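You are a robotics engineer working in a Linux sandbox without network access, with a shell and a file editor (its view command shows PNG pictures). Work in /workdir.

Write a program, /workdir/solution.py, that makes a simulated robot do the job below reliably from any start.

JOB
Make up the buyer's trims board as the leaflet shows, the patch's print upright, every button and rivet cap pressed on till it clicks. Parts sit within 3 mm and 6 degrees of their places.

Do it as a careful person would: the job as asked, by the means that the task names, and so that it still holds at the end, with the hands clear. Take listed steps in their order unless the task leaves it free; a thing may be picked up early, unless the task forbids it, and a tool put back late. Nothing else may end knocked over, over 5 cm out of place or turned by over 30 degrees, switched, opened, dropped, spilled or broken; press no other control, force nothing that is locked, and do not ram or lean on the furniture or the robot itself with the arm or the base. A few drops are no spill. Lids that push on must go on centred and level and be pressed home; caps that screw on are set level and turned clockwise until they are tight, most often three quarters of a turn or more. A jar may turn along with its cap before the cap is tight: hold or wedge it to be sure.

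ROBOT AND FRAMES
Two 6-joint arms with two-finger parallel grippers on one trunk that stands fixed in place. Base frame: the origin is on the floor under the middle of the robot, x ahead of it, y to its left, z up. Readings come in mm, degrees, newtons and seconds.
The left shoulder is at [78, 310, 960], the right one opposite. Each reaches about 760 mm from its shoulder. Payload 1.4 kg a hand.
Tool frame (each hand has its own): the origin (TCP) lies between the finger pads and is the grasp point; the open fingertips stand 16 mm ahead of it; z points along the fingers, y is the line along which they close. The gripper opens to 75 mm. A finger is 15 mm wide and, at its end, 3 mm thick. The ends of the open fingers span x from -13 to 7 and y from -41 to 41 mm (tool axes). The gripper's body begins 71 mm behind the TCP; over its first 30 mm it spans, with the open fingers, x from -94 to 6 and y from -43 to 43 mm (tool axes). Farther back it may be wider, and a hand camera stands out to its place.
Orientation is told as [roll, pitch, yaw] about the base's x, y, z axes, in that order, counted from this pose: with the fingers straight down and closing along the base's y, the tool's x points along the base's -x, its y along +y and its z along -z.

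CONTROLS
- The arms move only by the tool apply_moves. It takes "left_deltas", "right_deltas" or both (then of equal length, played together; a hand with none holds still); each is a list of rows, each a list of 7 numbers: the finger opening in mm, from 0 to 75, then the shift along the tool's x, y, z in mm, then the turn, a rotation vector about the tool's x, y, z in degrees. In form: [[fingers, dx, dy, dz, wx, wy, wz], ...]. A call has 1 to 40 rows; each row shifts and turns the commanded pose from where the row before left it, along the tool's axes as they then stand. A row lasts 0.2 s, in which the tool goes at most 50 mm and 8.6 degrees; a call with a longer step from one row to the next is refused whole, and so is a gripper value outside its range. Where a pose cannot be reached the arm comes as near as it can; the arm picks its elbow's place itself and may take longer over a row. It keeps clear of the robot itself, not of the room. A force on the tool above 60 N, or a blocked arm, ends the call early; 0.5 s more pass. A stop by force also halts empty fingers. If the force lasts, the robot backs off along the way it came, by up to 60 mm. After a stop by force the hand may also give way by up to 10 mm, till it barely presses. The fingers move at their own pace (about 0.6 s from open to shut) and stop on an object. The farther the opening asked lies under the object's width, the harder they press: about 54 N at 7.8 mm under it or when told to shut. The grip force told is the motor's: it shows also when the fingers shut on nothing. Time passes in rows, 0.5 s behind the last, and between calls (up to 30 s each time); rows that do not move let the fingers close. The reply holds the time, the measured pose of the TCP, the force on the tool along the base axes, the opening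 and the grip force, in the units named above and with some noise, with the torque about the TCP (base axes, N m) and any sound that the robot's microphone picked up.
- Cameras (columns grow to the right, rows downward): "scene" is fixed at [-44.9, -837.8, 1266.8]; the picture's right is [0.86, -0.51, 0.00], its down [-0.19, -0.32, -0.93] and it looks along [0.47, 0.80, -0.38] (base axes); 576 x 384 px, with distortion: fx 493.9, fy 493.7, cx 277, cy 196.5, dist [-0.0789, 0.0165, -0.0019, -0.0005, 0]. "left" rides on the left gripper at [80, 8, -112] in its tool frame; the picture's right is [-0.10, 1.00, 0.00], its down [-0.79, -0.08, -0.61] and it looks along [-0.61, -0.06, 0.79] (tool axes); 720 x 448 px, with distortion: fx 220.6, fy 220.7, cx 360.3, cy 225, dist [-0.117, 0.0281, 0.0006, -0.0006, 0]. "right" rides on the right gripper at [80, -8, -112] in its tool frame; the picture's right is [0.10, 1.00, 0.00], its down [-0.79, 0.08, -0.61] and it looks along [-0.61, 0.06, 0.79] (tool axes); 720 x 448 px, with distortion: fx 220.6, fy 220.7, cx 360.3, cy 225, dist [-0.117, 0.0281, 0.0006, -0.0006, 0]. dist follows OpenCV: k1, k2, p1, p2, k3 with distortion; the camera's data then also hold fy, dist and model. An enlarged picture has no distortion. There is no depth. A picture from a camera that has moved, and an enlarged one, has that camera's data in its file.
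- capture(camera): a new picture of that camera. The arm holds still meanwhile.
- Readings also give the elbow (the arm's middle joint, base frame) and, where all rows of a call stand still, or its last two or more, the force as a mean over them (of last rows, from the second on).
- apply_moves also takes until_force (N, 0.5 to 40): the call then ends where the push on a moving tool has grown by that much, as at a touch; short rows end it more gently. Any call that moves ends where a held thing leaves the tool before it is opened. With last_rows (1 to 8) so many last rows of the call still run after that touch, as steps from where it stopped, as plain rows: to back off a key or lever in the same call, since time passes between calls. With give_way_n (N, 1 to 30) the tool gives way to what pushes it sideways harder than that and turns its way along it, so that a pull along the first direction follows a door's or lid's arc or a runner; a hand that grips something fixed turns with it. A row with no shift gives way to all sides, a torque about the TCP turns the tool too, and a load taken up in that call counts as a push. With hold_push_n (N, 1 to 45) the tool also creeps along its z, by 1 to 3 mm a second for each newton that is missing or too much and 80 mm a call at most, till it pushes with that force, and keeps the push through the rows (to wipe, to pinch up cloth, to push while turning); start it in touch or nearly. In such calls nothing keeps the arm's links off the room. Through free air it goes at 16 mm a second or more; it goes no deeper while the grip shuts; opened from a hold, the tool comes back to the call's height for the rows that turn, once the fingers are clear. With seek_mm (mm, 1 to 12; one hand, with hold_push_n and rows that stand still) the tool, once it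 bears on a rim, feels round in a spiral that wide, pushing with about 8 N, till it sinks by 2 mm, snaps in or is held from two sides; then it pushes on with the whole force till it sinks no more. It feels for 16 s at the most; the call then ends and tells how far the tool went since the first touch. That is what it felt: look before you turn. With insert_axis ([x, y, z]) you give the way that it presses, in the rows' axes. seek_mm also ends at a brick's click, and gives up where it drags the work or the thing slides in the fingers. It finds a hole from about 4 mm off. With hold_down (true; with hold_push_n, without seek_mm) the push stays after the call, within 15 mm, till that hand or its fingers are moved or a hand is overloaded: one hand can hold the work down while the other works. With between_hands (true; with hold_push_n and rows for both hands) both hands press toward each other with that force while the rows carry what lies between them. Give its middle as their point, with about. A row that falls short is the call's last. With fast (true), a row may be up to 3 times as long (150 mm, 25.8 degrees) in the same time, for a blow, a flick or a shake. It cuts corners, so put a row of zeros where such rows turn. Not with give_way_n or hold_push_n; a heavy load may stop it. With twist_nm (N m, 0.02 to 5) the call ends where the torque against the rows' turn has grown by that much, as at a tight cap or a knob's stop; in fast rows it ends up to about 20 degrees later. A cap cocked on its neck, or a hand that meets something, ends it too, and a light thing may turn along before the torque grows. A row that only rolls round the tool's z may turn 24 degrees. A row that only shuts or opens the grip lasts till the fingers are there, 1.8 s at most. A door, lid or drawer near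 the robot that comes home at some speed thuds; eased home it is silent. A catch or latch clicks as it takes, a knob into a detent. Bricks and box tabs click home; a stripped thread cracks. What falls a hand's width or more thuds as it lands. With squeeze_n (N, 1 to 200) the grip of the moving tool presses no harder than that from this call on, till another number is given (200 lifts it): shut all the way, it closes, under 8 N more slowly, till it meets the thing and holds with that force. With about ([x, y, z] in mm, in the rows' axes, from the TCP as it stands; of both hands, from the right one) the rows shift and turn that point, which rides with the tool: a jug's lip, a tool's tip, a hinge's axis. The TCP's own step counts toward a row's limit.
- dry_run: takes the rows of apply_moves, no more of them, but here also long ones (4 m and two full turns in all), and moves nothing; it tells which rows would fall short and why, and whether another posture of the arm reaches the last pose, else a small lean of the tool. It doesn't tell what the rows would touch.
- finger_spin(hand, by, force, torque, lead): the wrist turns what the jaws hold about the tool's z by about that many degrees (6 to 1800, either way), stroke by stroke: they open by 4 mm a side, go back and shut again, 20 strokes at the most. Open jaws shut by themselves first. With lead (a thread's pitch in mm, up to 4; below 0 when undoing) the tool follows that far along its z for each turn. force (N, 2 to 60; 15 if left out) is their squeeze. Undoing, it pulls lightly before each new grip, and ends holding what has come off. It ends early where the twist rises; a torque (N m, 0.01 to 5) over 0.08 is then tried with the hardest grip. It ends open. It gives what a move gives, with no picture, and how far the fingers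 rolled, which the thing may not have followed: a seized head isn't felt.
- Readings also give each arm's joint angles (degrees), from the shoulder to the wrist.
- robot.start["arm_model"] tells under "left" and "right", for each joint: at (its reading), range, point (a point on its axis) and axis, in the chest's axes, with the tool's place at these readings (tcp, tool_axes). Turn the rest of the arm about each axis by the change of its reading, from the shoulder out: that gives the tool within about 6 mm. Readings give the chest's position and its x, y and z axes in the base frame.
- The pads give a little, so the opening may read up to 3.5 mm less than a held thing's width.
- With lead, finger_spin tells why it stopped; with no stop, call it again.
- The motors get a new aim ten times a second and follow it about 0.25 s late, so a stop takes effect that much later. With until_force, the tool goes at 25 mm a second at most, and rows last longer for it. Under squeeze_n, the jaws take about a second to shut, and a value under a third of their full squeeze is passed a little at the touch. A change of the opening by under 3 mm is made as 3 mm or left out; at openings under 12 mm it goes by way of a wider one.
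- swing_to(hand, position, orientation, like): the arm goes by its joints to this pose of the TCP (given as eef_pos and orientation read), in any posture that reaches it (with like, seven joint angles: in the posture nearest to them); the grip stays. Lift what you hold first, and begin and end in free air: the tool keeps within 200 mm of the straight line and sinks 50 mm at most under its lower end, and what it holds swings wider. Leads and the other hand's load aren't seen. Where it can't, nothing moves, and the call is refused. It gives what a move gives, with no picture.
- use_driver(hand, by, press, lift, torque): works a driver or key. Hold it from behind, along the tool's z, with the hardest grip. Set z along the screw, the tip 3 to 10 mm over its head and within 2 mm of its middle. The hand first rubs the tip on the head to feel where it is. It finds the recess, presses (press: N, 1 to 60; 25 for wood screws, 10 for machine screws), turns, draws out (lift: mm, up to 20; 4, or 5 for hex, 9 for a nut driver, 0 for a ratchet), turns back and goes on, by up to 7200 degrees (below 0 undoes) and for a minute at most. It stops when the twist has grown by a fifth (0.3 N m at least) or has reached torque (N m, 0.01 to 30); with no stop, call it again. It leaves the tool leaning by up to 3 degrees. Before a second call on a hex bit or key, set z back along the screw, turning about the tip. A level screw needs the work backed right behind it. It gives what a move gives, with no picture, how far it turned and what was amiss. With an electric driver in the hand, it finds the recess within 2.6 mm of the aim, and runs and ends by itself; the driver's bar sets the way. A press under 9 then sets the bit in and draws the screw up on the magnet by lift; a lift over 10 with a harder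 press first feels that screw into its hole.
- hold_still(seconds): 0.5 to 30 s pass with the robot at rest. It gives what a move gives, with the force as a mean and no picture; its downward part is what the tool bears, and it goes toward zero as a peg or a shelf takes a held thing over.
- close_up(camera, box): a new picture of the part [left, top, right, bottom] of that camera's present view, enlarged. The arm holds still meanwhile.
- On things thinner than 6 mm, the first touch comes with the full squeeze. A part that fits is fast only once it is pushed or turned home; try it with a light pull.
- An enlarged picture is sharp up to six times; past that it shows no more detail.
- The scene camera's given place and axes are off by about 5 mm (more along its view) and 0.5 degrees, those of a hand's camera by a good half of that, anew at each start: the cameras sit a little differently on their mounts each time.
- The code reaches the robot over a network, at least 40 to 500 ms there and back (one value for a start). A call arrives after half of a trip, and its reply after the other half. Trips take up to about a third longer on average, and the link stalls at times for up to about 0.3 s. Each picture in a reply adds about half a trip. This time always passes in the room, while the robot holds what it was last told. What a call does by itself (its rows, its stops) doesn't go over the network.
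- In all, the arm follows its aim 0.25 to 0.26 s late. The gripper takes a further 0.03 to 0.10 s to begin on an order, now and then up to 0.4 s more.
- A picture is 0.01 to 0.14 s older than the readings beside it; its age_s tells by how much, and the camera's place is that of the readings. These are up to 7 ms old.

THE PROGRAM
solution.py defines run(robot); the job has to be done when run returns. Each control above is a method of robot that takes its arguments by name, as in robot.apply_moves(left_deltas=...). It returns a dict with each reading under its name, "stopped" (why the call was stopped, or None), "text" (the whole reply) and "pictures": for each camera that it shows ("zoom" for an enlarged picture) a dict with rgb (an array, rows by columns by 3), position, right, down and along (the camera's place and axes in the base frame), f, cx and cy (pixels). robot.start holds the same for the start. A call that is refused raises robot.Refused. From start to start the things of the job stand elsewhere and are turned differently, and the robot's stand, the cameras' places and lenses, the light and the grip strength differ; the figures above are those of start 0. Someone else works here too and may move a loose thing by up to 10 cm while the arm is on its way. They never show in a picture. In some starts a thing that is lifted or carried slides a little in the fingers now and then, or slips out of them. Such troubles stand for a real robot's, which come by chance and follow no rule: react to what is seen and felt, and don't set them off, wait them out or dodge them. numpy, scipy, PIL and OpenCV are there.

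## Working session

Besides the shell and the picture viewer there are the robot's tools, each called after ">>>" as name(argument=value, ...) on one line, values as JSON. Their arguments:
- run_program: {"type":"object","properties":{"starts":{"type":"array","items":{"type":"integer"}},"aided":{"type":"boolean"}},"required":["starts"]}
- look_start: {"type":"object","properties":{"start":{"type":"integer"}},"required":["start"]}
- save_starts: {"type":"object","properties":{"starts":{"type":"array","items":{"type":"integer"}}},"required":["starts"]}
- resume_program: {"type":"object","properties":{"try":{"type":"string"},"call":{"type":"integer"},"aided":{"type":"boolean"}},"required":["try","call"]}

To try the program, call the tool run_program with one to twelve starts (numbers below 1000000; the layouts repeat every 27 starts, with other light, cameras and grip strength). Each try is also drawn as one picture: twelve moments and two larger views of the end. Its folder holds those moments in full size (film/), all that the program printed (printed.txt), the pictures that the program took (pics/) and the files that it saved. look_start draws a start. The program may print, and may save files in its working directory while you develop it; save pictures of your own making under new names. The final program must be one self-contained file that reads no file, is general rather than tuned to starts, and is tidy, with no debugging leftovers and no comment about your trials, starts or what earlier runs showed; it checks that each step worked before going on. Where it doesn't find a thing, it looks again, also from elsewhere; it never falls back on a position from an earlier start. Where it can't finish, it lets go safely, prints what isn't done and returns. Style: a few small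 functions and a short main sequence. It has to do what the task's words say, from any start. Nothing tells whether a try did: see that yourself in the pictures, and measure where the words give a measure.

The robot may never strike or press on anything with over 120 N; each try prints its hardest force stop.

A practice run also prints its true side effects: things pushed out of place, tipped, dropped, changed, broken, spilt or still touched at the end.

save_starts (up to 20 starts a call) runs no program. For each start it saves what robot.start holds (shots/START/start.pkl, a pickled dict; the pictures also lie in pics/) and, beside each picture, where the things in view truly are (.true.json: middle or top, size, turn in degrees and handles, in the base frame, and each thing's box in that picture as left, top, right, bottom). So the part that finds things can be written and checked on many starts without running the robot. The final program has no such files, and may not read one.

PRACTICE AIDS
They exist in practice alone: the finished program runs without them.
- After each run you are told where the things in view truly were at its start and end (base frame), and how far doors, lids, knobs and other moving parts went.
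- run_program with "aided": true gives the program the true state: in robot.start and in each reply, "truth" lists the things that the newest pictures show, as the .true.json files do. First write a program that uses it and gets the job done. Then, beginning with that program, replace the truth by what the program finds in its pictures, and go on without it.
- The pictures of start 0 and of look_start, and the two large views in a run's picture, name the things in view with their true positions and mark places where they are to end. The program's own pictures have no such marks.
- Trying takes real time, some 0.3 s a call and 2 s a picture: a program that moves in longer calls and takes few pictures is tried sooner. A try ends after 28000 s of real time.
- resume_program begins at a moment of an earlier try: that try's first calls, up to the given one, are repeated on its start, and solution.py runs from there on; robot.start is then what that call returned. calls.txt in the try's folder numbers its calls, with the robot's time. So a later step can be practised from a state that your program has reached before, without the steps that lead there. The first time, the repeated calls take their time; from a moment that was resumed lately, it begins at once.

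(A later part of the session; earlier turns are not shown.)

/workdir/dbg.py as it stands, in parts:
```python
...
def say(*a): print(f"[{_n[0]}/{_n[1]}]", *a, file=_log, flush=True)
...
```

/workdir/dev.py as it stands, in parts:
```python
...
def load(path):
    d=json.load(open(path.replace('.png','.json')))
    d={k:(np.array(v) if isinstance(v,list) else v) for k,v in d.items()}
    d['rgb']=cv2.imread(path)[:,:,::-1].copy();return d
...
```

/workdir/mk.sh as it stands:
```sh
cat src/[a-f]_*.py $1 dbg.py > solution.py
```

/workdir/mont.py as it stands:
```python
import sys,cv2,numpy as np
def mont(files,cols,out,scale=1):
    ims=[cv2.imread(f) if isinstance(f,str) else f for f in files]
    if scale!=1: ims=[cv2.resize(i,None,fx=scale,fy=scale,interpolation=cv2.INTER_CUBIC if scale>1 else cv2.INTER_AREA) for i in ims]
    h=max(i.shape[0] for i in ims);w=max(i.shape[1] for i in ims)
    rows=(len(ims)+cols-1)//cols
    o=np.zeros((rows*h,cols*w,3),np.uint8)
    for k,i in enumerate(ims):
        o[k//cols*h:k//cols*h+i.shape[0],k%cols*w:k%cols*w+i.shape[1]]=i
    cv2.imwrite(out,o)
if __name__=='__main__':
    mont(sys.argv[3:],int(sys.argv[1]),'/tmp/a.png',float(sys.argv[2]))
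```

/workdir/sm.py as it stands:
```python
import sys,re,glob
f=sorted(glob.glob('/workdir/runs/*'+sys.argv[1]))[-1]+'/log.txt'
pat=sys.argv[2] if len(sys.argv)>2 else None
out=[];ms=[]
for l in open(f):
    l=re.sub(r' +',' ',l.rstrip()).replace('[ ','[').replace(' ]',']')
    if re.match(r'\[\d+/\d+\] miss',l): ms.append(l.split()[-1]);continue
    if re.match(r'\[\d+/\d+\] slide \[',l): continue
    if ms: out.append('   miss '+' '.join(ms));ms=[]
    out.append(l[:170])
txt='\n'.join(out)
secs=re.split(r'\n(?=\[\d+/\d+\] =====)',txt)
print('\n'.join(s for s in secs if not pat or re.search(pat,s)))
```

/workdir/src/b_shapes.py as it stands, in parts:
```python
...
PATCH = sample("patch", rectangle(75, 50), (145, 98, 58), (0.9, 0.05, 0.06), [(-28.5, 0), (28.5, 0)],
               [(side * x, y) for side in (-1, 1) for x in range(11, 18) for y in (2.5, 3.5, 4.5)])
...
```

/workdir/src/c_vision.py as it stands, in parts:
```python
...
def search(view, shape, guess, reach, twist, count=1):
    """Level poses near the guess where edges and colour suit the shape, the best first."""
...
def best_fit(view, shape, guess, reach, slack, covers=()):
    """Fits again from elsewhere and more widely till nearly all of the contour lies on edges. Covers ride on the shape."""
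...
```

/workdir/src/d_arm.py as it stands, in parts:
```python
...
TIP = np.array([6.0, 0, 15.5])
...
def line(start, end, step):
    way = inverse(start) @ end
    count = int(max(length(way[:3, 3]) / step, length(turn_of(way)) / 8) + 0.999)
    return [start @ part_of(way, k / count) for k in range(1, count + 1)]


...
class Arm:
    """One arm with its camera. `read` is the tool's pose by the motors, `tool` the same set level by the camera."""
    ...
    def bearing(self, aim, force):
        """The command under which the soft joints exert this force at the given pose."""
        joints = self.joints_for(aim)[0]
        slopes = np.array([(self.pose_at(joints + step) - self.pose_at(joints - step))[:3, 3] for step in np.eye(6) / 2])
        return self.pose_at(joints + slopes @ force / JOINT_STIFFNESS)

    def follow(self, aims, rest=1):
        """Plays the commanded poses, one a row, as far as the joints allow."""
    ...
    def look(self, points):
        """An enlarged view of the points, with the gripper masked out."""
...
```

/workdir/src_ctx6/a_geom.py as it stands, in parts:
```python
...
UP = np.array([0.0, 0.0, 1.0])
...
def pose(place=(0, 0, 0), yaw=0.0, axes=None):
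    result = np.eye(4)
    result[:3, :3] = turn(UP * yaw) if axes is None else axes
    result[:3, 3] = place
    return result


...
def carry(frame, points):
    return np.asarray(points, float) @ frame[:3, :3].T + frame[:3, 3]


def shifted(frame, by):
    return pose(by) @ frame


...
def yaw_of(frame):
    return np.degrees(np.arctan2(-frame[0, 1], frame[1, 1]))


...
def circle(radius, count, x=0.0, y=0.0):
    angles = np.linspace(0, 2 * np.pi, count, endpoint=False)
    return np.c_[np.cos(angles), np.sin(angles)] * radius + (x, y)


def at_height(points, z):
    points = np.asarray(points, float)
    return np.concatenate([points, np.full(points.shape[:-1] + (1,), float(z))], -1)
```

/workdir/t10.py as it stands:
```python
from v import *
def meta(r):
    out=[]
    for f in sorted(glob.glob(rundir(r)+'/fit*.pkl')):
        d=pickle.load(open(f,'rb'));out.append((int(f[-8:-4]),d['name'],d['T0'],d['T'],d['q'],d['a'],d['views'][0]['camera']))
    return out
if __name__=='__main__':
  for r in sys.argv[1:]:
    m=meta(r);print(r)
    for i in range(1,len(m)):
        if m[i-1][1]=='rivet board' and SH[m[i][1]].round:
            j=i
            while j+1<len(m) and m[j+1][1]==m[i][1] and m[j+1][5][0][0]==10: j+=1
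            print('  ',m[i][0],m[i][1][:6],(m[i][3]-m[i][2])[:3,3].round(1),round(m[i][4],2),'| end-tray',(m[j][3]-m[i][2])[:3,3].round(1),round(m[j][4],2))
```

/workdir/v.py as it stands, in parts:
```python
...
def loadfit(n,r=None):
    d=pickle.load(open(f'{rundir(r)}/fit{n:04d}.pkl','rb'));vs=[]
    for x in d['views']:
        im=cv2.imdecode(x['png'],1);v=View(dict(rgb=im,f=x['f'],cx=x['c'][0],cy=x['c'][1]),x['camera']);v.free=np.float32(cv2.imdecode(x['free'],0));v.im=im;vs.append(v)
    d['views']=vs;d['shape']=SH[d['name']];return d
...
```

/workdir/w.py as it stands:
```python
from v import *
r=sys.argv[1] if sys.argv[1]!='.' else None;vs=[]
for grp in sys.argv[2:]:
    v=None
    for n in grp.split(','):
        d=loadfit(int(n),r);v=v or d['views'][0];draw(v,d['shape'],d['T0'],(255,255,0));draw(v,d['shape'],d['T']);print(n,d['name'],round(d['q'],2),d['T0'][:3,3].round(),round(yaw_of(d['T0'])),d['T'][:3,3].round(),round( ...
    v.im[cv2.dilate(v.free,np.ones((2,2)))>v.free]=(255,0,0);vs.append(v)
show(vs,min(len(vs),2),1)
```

```bash
cd /workdir && python3 sm.py 043_start205 '===== patch|TROUBLE' | cut -c1-140 | head -60; python3 - <<'E'
from t10 import *
for x in meta('043_start205')[54:76]: print(x[0],x[1],round(x[4],2),x[2][:3,3].round(),x[3][:3,3].round(),round(yaw_of(x[3])))
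E
python3 w.py 043_start205 56,57,58 72,73,74
```

```text
[42/131] ===== patch [55. 55.]
[42/131] ===== work sample rest 1053
[43/139] way [-80. 0. 0.]
[43/139] grip left yaw 90 tilt 10 0.5
   miss 0.88 1.19 0.89
[47/151] gripped [-1.15 0.39 0.07] 31.8
[54/165] slid [-83.7 4.17 -0.] [-2.71 -1.43 -0.57] -96 [4.9 0.1 4.8]
[55/169] grip left yaw 0 tilt 20 4.4
[58/173] TROUBLE the patch is not where it was expected
[71/190] hunted [-1.1 -2.69 2.53] -96 3
[71/190] grip left yaw 0 tilt 20 3.9
[74/194] TROUBLE the patch is not where it was expected
[87/211] hunted [-0.94 -2.87 2.14] -96 3
[87/211] grip left yaw 0 tilt 20 3.9
[90/215] TROUBLE the patch is not where it was expected
[103/232] hunted [-1.13 -2.86 2.37] -96 3
[103/232] grip left yaw 0 tilt 20 3.9
[106/236] TROUBLE the patch is not where it was expected
[119/253] hunted [-0.89 -2.94 1.91] -96 3
[119/253] grip left yaw 0 tilt 20 4.0
[122/257] TROUBLE the patch is not where it was expected
[159/298] hunted [-0.6 -2.65 1.35] -96 3
[159/298] grip left yaw 0 tilt 20 3.7
[162/302] TROUBLE the patch is not where it was expected
[175/319] hunted [-1.39 -6.34 2.43] -96 3
[175/319] grip left yaw 0 tilt 20 4.0
[178/323] TROUBLE the patch is not where it was expected
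[215/364] hunted [-2.7 -4.47 3.22] -102 6
[215/364] grip left yaw 0 tilt 20 3.8
   miss 0.8 0.33
[218/376] gripped [-1.05 -0.34 -0.9] 49.2
[220/382] held q0.89 [1.22 0.09 0.05] [-0. 0.2 0.4] 49.2
   miss 2.98 1.37 1.46 1.41
[226/393] held q0.86 [-0.04 0.07 0.03] [0.1 -0.3 -0.2] 49.2
[226/393] lowered [0.04 0.58 4.27 0.04 0.42 4.71] 3.7
[228/398] seat [-0.51 -0.76 0.08 -0.51 -0.79 0.09]
55 sample rest 0.93 [498. 345. 728.] [499. 346. 730.] -96
56 patch 0.51 [552. 277. 747.] [552. 295. 776.] -94
57 patch 0.23 [508. 283. 747.] [511. 285. 758.] -94
58 patch 0.39 [558. 317. 747.] [556. 332. 777.] -97
59 trims board 0.95 [391.  -1. 745.] [386.  -6. 744.] -93
60 trims board 0.91 [389.  -8. 745.] [384.   1. 738.] -90
61 sample rest 0.94 [499. 347. 730.] [500. 345. 727.] -96
62 patch 0.73 [549. 270. 745.] [546. 275. 748.] -96
63 patch 0.73 [546. 275. 748.] [546. 275. 747.] -96
64 patch 0.56 [552. 311. 745.] [538. 305. 758.] -96
65 patch 0.56 [538. 305. 758.] [537. 305. 759.] -95
66 patch 0.48 [420. 283. 745.] [420. 279. 733.] 84
67 patch 0.45 [420. 279. 733.] [420. 279. 733.] 83
68 patch 0.41 [467. 267. 745.] [466. 262. 753.] -6
69 patch 0.36 [466. 262. 753.] [464. 263. 755.] -6
70 patch -1 [545. 380. 745.] [545. 380. 745.] -178
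71 patch 0.18 [545. 380. 745.] [551. 381. 742.] -180
72 patch 0.48 [550. 278. 745.] [552. 296. 774.] -94
73 patch 0.2 [510. 281. 745.] [513. 279. 747.] -97
74 patch 0.44 [535. 316. 745.] [542. 308. 738.] -96
75 trims board 0.97 [383.  -2. 741.] [390.  -2. 745.] -93
76 trims board 0.91 [389.  -4. 744.] [384.  -2. 741.] -90
56 patch 0.51 [552. 277. 747.] -96 [552. 295. 776.] -94 12.0
57 patch 0.23 [508. 283. 747.] -96 [511. 285. 758.] -94 7.4
58 patch 0.39 [558. 317. 747.] -96 [556. 332. 777.] -97 2.0
72 patch 0.48 [550. 278. 745.] -96 [552. 296. 774.] -94 11.3
73 patch 0.2 [510. 281. 745.] -96 [513. 279. 747.] -97 1.7
74 patch 0.44 [535. 316. 745.] -74 [542. 308. 738.] -96 1.9
```

View /tmp/a.png

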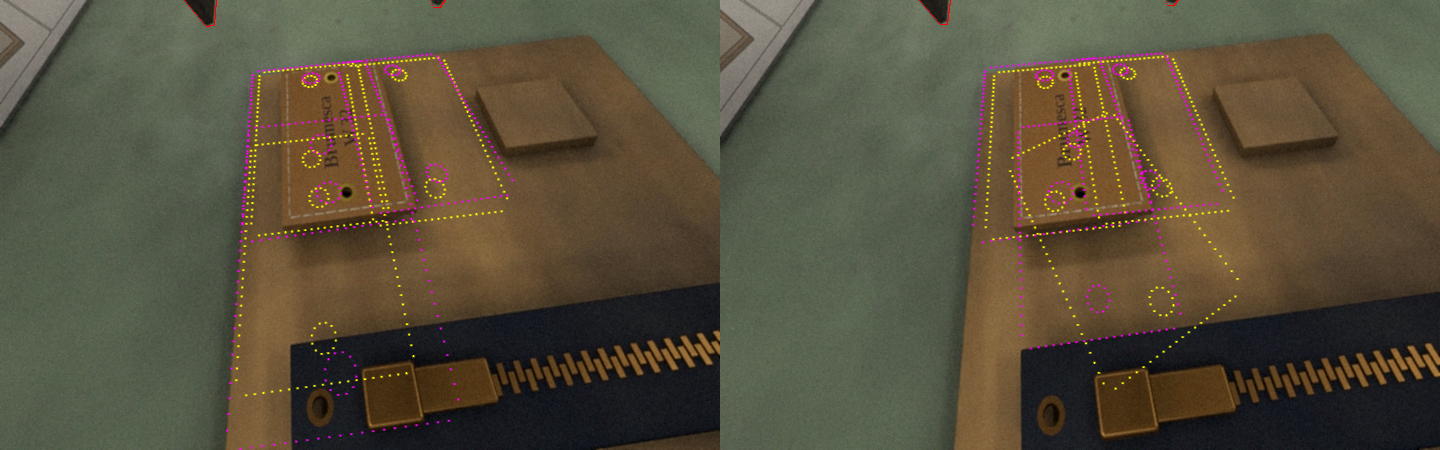

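```bash
cd /workdir && python3 - <<'E'
from t10 import *
d=loadfit(56,'043_start205');v=d['views'][0]
g=pose((545,279,747),-96)
for dy in (-12,-6,0,6,12):
    print([round(float(best_fit(v,PATCH,shifted(g,(dx,dy,0)),12,*d['a'])[1]),2) for dx in (-12,-8,-4,0,4,8,12)])
T,q=best_fit(v,PATCH,g,12,*d['a']);print(T[:3,3],q)
E
cat > mainP.py <<'E'


def run(robot):
    robot.start['pictures'] = robot.capture(camera='left')['pictures']
    arm = Arm(robot, 'left')
    say(arm.read[:3, 3], arm.force, arm.width)
    arm.opening = 0.0
    arm.look(carry(arm.tool, [TIP]))
    rest = arm.read
    arm.aim = arm.bearing(rest, -UP * 42)
    for force in (43.5, 45, 46.5, 48, 49.5, 51):
        with contextlib.suppress(Trouble):
            arm.follow(line(arm.aim, arm.bearing(rest, -UP * force), 4), 2)
        say(force, arm.read[:3, 3], arm.force)
        arm.look(carry(arm.tool, [TIP]))
        if arm.clicked: break
E
sh mk.sh mainP.py
```

```text
[0.83, 0.82, 0.83, 0.83, 0.5, 0.5, 0.42]
[0.85, 0.82, 0.83, 0.84, 0.83, 0.5, 0.48]
[0.83, 0.83, 0.83, 0.83, 0.82, 0.51, 0.46]
[0.83, 0.81, 0.83, 0.82, 0.84, 0.5, 0.51]
[0.82, 0.83, 0.8, 0.82, 0.47, 0.51, 0.52]
[538.53 270.21 738.99] 0.8306451612903226
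```

>>> resume_program(try="043_start213", call=768)

```text
start 213: the program ran to its end; ended at 1442 s after 8 calls; force stops 0; side effects: trims rivet is still touched; picture: runs/044_start213/film.png
truly, at the start (base frame, mm): trims board middle [457.0, 30.0, 752.0], turned 22.0 degrees; button fly sample middle [434.0, 385.0, 752.0], turned -71.0 degrees; zip sample middle [456.0, 324.0, 754.0], turned -71.0 degrees; waistband patch middle [533.0, 262.0, 752.0], turned -71.0 degrees; pocket sample middle [444.0, 231.0, 752.0], turned -71.0 degrees; sample spool middle [588.0, -168.0, 760.0], turned -85.0 degrees; sample spool middle [601.0, -318.0, 760.0], turned -85.0 degrees; fly button middle [487.0, -277.0, 756.0], turned -85.0 degrees; fly button middle [479.0, -178.0, 756.0], turned -85.0 degrees; fly button middle [492.0, -327.0, 756.0], turned -85.0 degrees; fly button middle [483.0, -228.0, 756.0], turned -85.0 degrees; rivet cap middle [533.0, -173.0, 755.0], turned -85.0 degrees; rivet cap middle [538.0, -223.0, 755.0], turned -85.0 degrees; rivet cap middle [542.0, -273.0, 755.0], turned -85.0 degrees; rivet cap middle [546.0, -323.0, 755.0], turned -85.0 degrees; rivet cap middle [593.0, -218.0, 755.0], turned -85.0 degrees
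truly, at the end (base frame, mm): trims board middle [457.0, -39.0, 752.0], turned 21.0 degrees; button fly sample middle [366.0, -66.0, 747.0], turned 21.0 degrees; zip sample middle [417.0, -48.0, 749.0], turned 21.0 degrees; waistband patch middle [488.0, 32.0, 747.0], turned 20.0 degrees; pocket sample middle [487.0, -59.0, 747.0], turned 21.0 degrees; sample spool middle [577.0, -170.0, 760.0], turned -86.0 degrees; sample spool middle [589.0, -319.0, 760.0], turned -85.0 degrees; fly button middle [348.0, -16.0, 755.0], turned -44.0 degrees; fly button middle [361.0, -49.0, 755.0], turned -62.0 degrees; fly button middle [373.0, -83.0, 755.0], turned -47.0 degrees; fly button middle [386.0, -117.0, 755.0], turned -67.0 degrees; rivet cap middle [394.0, 15.0, 754.0], turned -59.0 degrees; rivet cap middle [441.0, -110.0, 754.0], turned -76.0 degrees; rivet cap middle [463.0, 22.0, 754.0], turned -53.0 degrees; rivet cap middle [516.0, 42.0, 754.0], turned -40.0 degrees; rivet cap middle [462.0, -43.0, 754.0], turned -68.0 degrees
```

```bash
cd /workdir && cat runs/044_start213/log.txt | cut -c1-200; ls runs/044_start213/pics; python3 mont.py 3 .85 runs/044_start213/pics/*zoom.png
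```

```text
[0/1] [448.1 -51.  762.8] [ 1.3 -1.6 38.5] 0.0
[0/3] 43.5 [447.8 -51.  762.4] [ 1.5 -3.  40.1]
[0/5] 45 [447.6 -50.8 761.8] [-2.9 -0.2 43. ]
[0/7] TEXT apply_moves heard: snap | stopped in row 4 (left hand): the arm was blocked (hand on something outside); the commanded pose is now the measured one
[0/7]   (trouble) the left arm stopped in row 4 (left hand): the arm was block
[0/7] 46.5 [453.3 -52.7 775.8] [-4.7  4.8  4.4]
[0/8] TIME 19 {'capture': 3, 'n_capture': 1, 'close_up': 5, 'n_close_up': 4, 'apply_moves': 12, 'n_apply_moves': 3}
832_left.json
832_left.png
833_zoom.json
833_zoom.png
835_zoom.json
835_zoom.png
837_zoom.json
837_zoom.png
839_zoom.json
839_zoom.png
```

View /tmp/a.png

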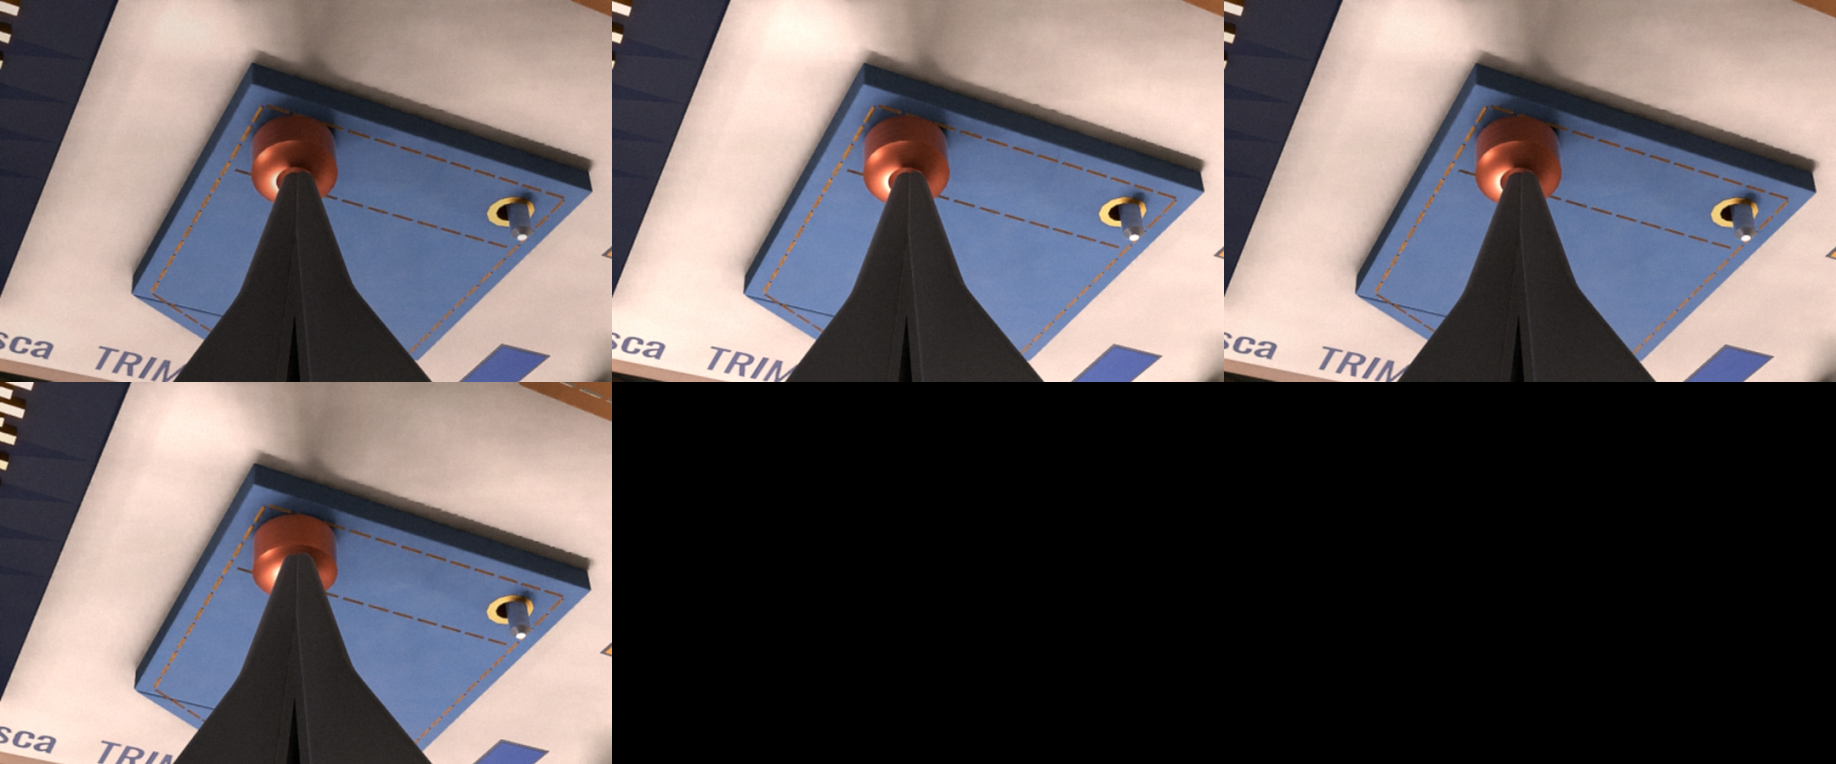

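```bash
cd /workdir && cat > mainP.py <<'E'


def run(robot):
    robot.start['pictures'] = robot.capture(camera='left')['pictures']
    arm = Arm(robot, 'left')
    say(arm.read[:3, 3], arm.force, arm.width)
    arm.opening = 0.0
    rest = arm.read
    arm.aim = arm.bearing(rest, -UP * 42)
    for force in (16, 22, 28, 34, 40):
        with contextlib.suppress(Trouble):
            for side in [(0, 0), *circle(0.14, 4)]:
                arm.follow(line(arm.aim, arm.bearing(rest, force * at_height(side, -1)), 4), 2)
                say(force, np.round(side, 2), arm.read[:3, 3], arm.force)
                if arm.clicked: break
        arm.look(carry(arm.tool, [TIP]))
        if arm.clicked: break
E
sh mk.sh mainP.py
```

```text
(no output)
```

>>> resume_program(try="043_start213", call=768)

```text
start 213: the program ran to its end; ended at 1523 s after 31 calls; force stops 0; side effects: trims base is still touched; picture: runs/045_start213/film.png
truly, at the start (base frame, mm): trims board middle [457.0, 30.0, 752.0], turned 22.0 degrees; button fly sample middle [434.0, 385.0, 752.0], turned -71.0 degrees; zip sample middle [456.0, 324.0, 754.0], turned -71.0 degrees; waistband patch middle [533.0, 262.0, 752.0], turned -71.0 degrees; pocket sample middle [444.0, 231.0, 752.0], turned -71.0 degrees; sample spool middle [588.0, -168.0, 760.0], turned -85.0 degrees; sample spool middle [601.0, -318.0, 760.0], turned -85.0 degrees; fly button middle [487.0, -277.0, 756.0], turned -85.0 degrees; fly button middle [479.0, -178.0, 756.0], turned -85.0 degrees; fly button middle [492.0, -327.0, 756.0], turned -85.0 degrees; fly button middle [483.0, -228.0, 756.0], turned -85.0 degrees; rivet cap middle [533.0, -173.0, 755.0], turned -85.0 degrees; rivet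 cap middle [538.0, -223.0, 755.0], turned -85.0 degrees; rivet cap middle [542.0, -273.0, 755.0], turned -85.0 degrees; rivet cap middle [546.0, -323.0, 755.0], turned -85.0 degrees; rivet cap middle [593.0, -218.0, 755.0], turned -85.0 degrees
truly, at the end (base frame, mm): trims board middle [457.0, -38.0, 752.0], turned 21.0 degrees; button fly sample middle [365.0, -65.0, 747.0], turned 21.0 degrees; zip sample middle [416.0, -47.0, 749.0], turned 21.0 degrees; waistband patch middle [488.0, 33.0, 747.0], turned 20.0 degrees; pocket sample middle [487.0, -59.0, 747.0], turned 21.0 degrees; sample spool middle [577.0, -170.0, 760.0], turned -86.0 degrees; sample spool middle [589.0, -319.0, 760.0], turned -85.0 degrees; fly button middle [347.0, -15.0, 755.0], turned -44.0 degrees; fly button middle [360.0, -49.0, 755.0], turned -62.0 degrees; fly button middle [373.0, -82.0, 755.0], turned -47.0 degrees; fly button middle [385.0, -116.0, 755.0], turned -67.0 degrees; rivet cap middle [393.0, 16.0, 754.0], turned -59.0 degrees; rivet cap middle [440.0, -109.0, 754.0], turned -76.0 degrees; rivet cap middle [462.0, 23.0, 754.0], turned -53.0 degrees; rivet cap middle [515.0, 43.0, 754.0], turned -40.0 degrees; rivet cap middle [461.0, -43.0, 755.0], turned -8.0 degrees
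```

```bash
cd /workdir && cat runs/045_start213/log.txt | cut -c1-200
```

```text
[0/1] [448.1 -51.  762.8] [ 1.3 -1.6 38.5] 0.0
[0/2] 16 [0 0] [455.5 -53.5 777.4] [-1.1  0.4 18.1]
[0/3] 16 [0.14 0.  ] [457.5 -52.9 777.6] [-1.8  1.7 19.5]
[0/4] 16 [0.   0.14] [454.8 -51.  776.1] [ 2.2 -3.  18.7]
[0/5] 16 [-0.14  0.  ] [439.9 -41.1 763.9] [-0.3  1.1 16.7]
[0/6] 16 [-0.   -0.14] [441.9 -42.  764.5] [-0.7  1.6 17.4]
[0/8] 22 [0 0] [440.3 -38.6 761.4] [ 1.7 -1.6 22.8]
[0/9] 22 [0.14 0.  ] [443.9 -38.  763.1] [-0.4 -1.7 23. ]
[0/10] 22 [0.   0.14] [440.3 -35.7 760.8] [-1.1 -2.5 20.8]
[0/11] 22 [-0.14  0.  ] [437.2 -40.  761. ] [ 2.4 -1.1 22. ]
[0/12] 22 [-0.   -0.14] [440.8 -42.4 762.9] [ 2.3  0.7 22.6]
[0/14] 28 [0 0] [438.4 -37.1 757.5] [ 0.3 -0.8 26.6]
[0/15] 28 [0.14 0.  ] [442.1 -36.8 759.8] [-3.4  0.5 26.8]
[0/16] 28 [0.   0.14] [437.9 -34.1 754.6] [-0.5 -3.2 26.6]
[0/17] 28 [-0.14  0.  ] [434.3 -39.5 755.6] [ 4.2 -1.3 26.4]
[0/18] 28 [-0.   -0.14] [438.4 -41.6 760.2] [-0.3  2.  27.2]
[0/20] 34 [0 0] [436.5 -35.8 753.2] [ 1.  -1.1 30.7]
[0/21] 34 [0.14 0.  ] [439.4 -35.2 753.8] [-0.6 -3.  31.6]
[0/22] 34 [0.   0.14] [436.8 -33.5 752.7] [ 1.1 -6.3 31.2]
[0/23] 34 [-0.14  0.  ] [432.5 -39.3 753.1] [ 2.8 -0.6 30.8]
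[0/24] 34 [-0.   -0.14] [435.5 -40.2 753.8] [ 0.   3.1 30.8]
[0/26] 40 [0 0] [435.1 -35.6 751.6] [-1.1  0.7 36.7]
[0/27] 40 [0.14 0.  ] [438.6 -34.7 752.2] [-4.8  0.  36.8]
[0/28] 40 [0.   0.14] [435.4 -33.4 750.7] [ 2.7 -7.8 36.1]
[0/29] 40 [-0.14  0.  ] [430.9 -39.3 751.2] [ 5.9 -3.  35.6]
[0/30] 40 [-0.   -0.14] [434.  -40.1 752.5] [-0.4  2.8 35.8]
[0/31] TIME 242 {'capture': 1, 'n_capture': 1, 'apply_moves': 234, 'n_apply_moves': 25, 'close_up': 6, 'n_close_up': 5}
```

```bash
cd /workdir && cat > mainP.py <<'E'


def run(robot):
    robot.start['pictures'] = robot.capture(camera='left')['pictures']
    robot.start['stopped'] = None
    arm = Arm(robot, 'left')
    say(arm.read[:3, 3], arm.force, arm.width)
    arm.look(carry(arm.tool, [TIP]))
E
sh mk.sh mainP.py
```

```text
(no output)
```

>>> resume_program(try="043_start213", call=769)

```text
start 213: the program ran to its end; ended at 1438 s after 2 calls; force stops 1, the hardest at 114 N; side effects: trims base is still touched; picture: runs/046_start213/film.png
truly, at the start (base frame, mm): trims board middle [457.0, 30.0, 752.0], turned 22.0 degrees; button fly sample middle [434.0, 385.0, 752.0], turned -71.0 degrees; zip sample middle [456.0, 324.0, 754.0], turned -71.0 degrees; waistband patch middle [533.0, 262.0, 752.0], turned -71.0 degrees; pocket sample middle [444.0, 231.0, 752.0], turned -71.0 degrees; sample spool middle [588.0, -168.0, 760.0], turned -85.0 degrees; sample spool middle [601.0, -318.0, 760.0], turned -85.0 degrees; fly button middle [487.0, -277.0, 756.0], turned -85.0 degrees; fly button middle [479.0, -178.0, 756.0], turned -85.0 degrees; fly button middle [492.0, -327.0, 756.0], turned -85.0 degrees; fly button middle [483.0, -228.0, 756.0], turned -85.0 degrees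; rivet cap middle [533.0, -173.0, 755.0], turned -85.0 degrees; rivet cap middle [538.0, -223.0, 755.0], turned -85.0 degrees; rivet cap middle [542.0, -273.0, 755.0], turned -85.0 degrees; rivet cap middle [546.0, -323.0, 755.0], turned -85.0 degrees; rivet cap middle [593.0, -218.0, 755.0], turned -85.0 degrees
truly, at the end (base frame, mm): trims board middle [457.0, -39.0, 752.0], turned 21.0 degrees; button fly sample middle [366.0, -66.0, 747.0], turned 21.0 degrees; zip sample middle [417.0, -48.0, 749.0], turned 21.0 degrees; waistband patch middle [488.0, 32.0, 747.0], turned 20.0 degrees; pocket sample middle [487.0, -59.0, 747.0], turned 20.0 degrees; sample spool middle [577.0, -170.0, 760.0], turned -86.0 degrees; sample spool middle [589.0, -319.0, 760.0], turned -85.0 degrees; fly button middle [348.0, -16.0, 755.0], turned -44.0 degrees; fly button middle [361.0, -49.0, 755.0], turned -62.0 degrees; fly button middle [373.0, -83.0, 755.0], turned -47.0 degrees; fly button middle [386.0, -117.0, 755.0], turned -67.0 degrees; rivet cap middle [394.0, 15.0, 754.0], turned -59.0 degrees; rivet cap middle [441.0, -110.0, 754.0], turned -76.0 degrees; rivet cap middle [463.0, 22.0, 754.0], turned -53.0 degrees; rivet cap middle [516.0, 42.0, 754.0], turned -40.0 degrees; rivet cap middle [462.0, -43.0, 754.0], turned -68.0 degrees
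```

```bash
cd /workdir && cat runs/046_start213/log.txt | cut -c1-200; python3 mont.py 1 .85 runs/046_start213/pics/*zoom.png
```

```text
[0/1] [441.9 -40.6 767.1] [-0.4  1.6  5.3] 0.5
[0/2] TIME 3 {'capture': 1, 'n_capture': 1, 'close_up': 2, 'n_close_up': 1}
```

View /tmp/a.png

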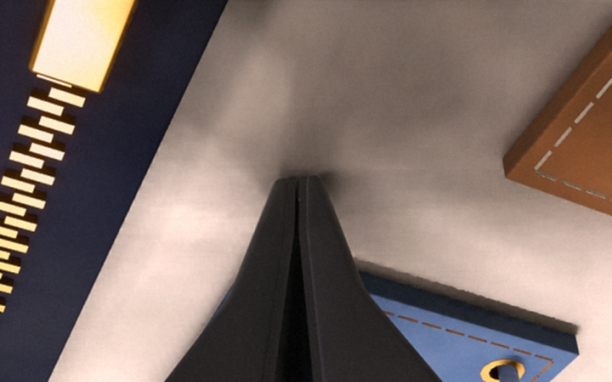

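```bash
cd /workdir && python3 - <<'E'
import glob,re,numpy as np,cv2,json
from mont import mont
rows=[]
for r in sorted(glob.glob('runs/03[78]*')+glob.glob('runs/04[023]*')):
    t=re.sub(' +',' ',open(r+'/log.txt').read()).replace('[ ','[')
    for s in re.split(r'===== (?!work)',t)[1:]:
        if not s.startswith('rivet'): continue
        for p in s.split('] seat [')[1:]:
            g=re.search(r'grip (\w+) yaw (-?\d+) tilt (\d+)',p);pu=re.findall(r'push (\d+) \[(.*?)\] \[(.*?)\]',p);ms=re.findall(r'miss \[(.*?)\]',p)
            if not g or not pu: continue
            rows.append((hash(r)%9999,int(g[2]),int(g[3]),*map(float,ms[-1].split()[:2]),int(pu[-1][0]),'snap' in p))
rows=np.array(rows,float);print(len(rows),'no snap',(rows[:,6]==0).sum())
med={k:np.mean(rows[rows[:,0]==k,5]) for k in set(rows[:,0])};rel=np.array([r[5]/med[r[0]] for r in rows])
for t in sorted(set(rows[:,2])): m=rows[:,2]==t;print('tilt',t,m.sum(),rel[m].mean().round(2),'missx',rows[m,3].mean().round(2),rows[m,3].std().round(2))
for lo,hi in((-9,-.8),(-.8,-.3),(-.3,.3),(.3,.8),(.8,9)):
    for name,mm in(('low',rows[:,2]<=10),('high',rows[:,2]>10)):
        m=(rows[:,3]>=lo)&(rows[:,3]<hi)&mm;print(name,lo,hi,m.sum(),rel[m].mean().round(2),end=' | ')
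    print()
ims=[cv2.resize(cv2.imread(f'runs/044_start213/pics/{n}_zoom.png')[120:270,280:430],None,fx=4,fy=4,interpolation=cv2.INTER_CUBIC) for n in(833,837,839)]
mont(ims,3,'/tmp/a.png');print(json.load(open('runs/044_start213/pics/833_zoom.json'))['f'])
E
```

```text
242 no snap 1
tilt 0.0 12 1.03 missx 0.0 0.61
tilt 5.0 69 0.96 missx 0.04 0.58
tilt 10.0 101 1.02 missx -0.06 0.65
tilt 15.0 40 0.98 missx 0.06 0.58
tilt 20.0 15 1.02 missx -0.07 0.6
tilt 25.0 5 1.26 missx 0.02 0.8
low -9 -0.8 18 0.95 | high -9 -0.8 7 1.01 | 
low -0.8 -0.3 43 0.97 | high -0.8 -0.3 9 1.06 | 
low -0.3 0.3 57 1.01 | high -0.3 0.3 23 0.96 | 
low 0.3 0.8 47 1.02 | high 0.3 0.8 16 1.08 | 
low 0.8 9 17 0.99 | high 0.8 9 5 0.95 | 
1298.6
```

View /tmp/a.png

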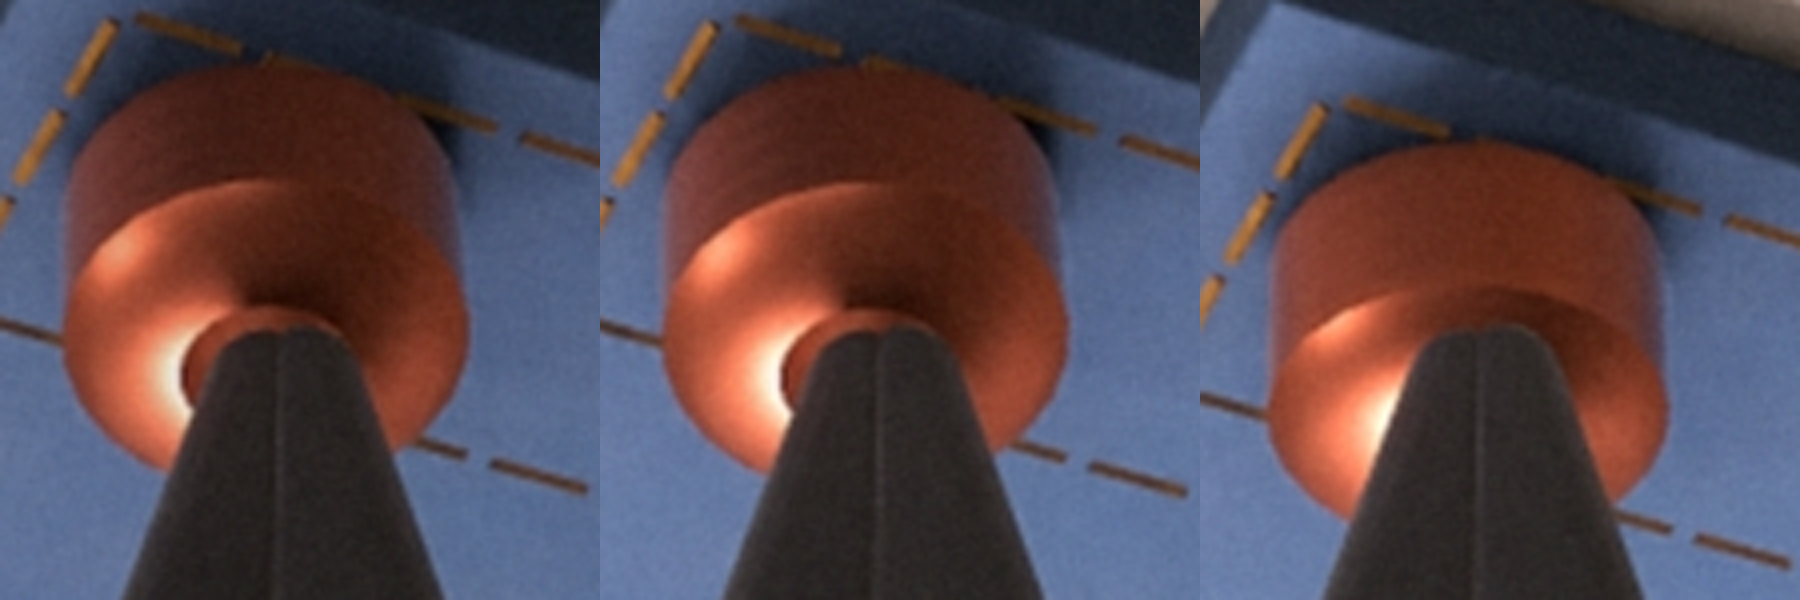

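```bash
cd /workdir && wc -l src/*.py && cat mk.sh ed.py dbg.py
```

```text
   94 src/a_geom.py
  129 src/b_shapes.py
  219 src/c_vision.py
  207 src/d_arm.py
  195 src/e_handle.py
  501 src/f_job.py
 1345 total
cat src/[a-f]_*.py $1 dbg.py > solution.py
import glob
def rep(a,b,n=1):
    hits=[f for f in sorted(glob.glob('/workdir/src/*.py')) if a in open(f).read()]
    assert len(hits)==1,(hits,a)
    s=open(hits[0]).read();assert s.count(a)==n,(s.count(a),a)
    open(hits[0],'w').write(s.replace(a,b))
def block(start,end,b):
    hits=[f for f in sorted(glob.glob('/workdir/src/*.py')) if start in open(f).read()]
    assert len(hits)==1,(hits,start)
    s=open(hits[0]).read();assert s.count(start)==1;i=s.index(start);j=s.index(end,i+1) if end else len(s)
    open(hits[0],'w').write(s[:i]+b+s[j:])


import pickle as _pk, time as _tm, collections as _co
np.set_printoptions(precision=2, suppress=True, linewidth=250)
_log = open("log.txt", "w")
_n = [0, 0]
def say(*a): print(f"[{_n[0]}/{_n[1]}]", *a, file=_log, flush=True)
def _dump(tag, **k): _pk.dump(k, open(f"{tag}{_n[0]:04d}.pkl", "wb"))
_fit = best_fit
def best_fit(view, shape, frame, reach, *a, **k):
    T, q = _fit(view, shape, frame, reach, *a, **k)
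    _n[0] += 1
    _dump("fit", views=[dict(png=cv2.imencode('.jpg', v.raw, [1, 97, cv2.IMWRITE_JPEG_SAMPLING_FACTOR, cv2.IMWRITE_JPEG_SAMPLING_FACTOR_444])[1], f=v.focal, c=v.middle, camera=v.camera, free=cv2.imencode('.png', np.uint8(v.free))[1]) for v in [view]],
          name=shape.name, T0=frame, T=T, q=q, reach=reach, a=a)
    return T, q
_vi = View.__init__
def _init(self, picture, camera):
    _vi(self, picture, camera); self.raw = picture["rgb"]
View.__init__ = _init
_KNOWN = ("time_s", "_eef_pos", "_orientation", "_contact_force", "_mean force", "_ft_torque", "_grip_width", "_grip_force", "_joint angles", "_elbow", "joints allow", "chest", "stops so far")
_T = _co.Counter()
class _Robot:
    def __init__(self, r): self.r, self.start, self.Refused = r, r.start, r.Refused
    def __getattr__(self, name):
        def call(**k):
            t = _tm.time(); _n[1] += 1
            if _n[1] > 1700: raise RuntimeError('too many calls')
            reply = getattr(self.r, name)(**k); _T[name] += _tm.time() - t; _T['n_' + name] += 1
            odd = [x for x in reply.get("text", "").split("\n") if x.strip() and not any(k in x.split(":")[0] for k in _KNOWN)]
            if odd and (name == "apply_moves" or "heard" in reply["text"] or reply.get("stopped")): say("TEXT", name, " | ".join(odd)[:300])
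            return reply
        return call
_run = run
def run(robot):
    t = _tm.time()
    try: _run(_Robot(robot))
    except Exception:
        import traceback; tb = traceback.format_exc(); say(tb); print("CRASH", tb[-250:])
    finally: say("TIME", round(_tm.time() - t), {k: round(v) for k, v in _T.items()})
_mount = Bench.mount
def _m(self, part):
    try: _mount(self, part)
    except Lost as e:
        say('GIVEN UP', e); print('GIVEN UP', e)
        if self.busy.load: self.put_aside(part)
        if not part.shape.round: raise
Bench.mount = _m
_ti = Trouble.__init__
def _t(self, *a):
    _ti(self, *a)
    if 'expected' not in str(a): say('  (trouble)', str(a[0])[:60])
Trouble.__init__ = _t
_lag = open("lag.txt", "w")
def _dump_lag(side, lag): print(_n[0], int(side == "left"), *lag.round(2), file=_lag, flush=True)
```

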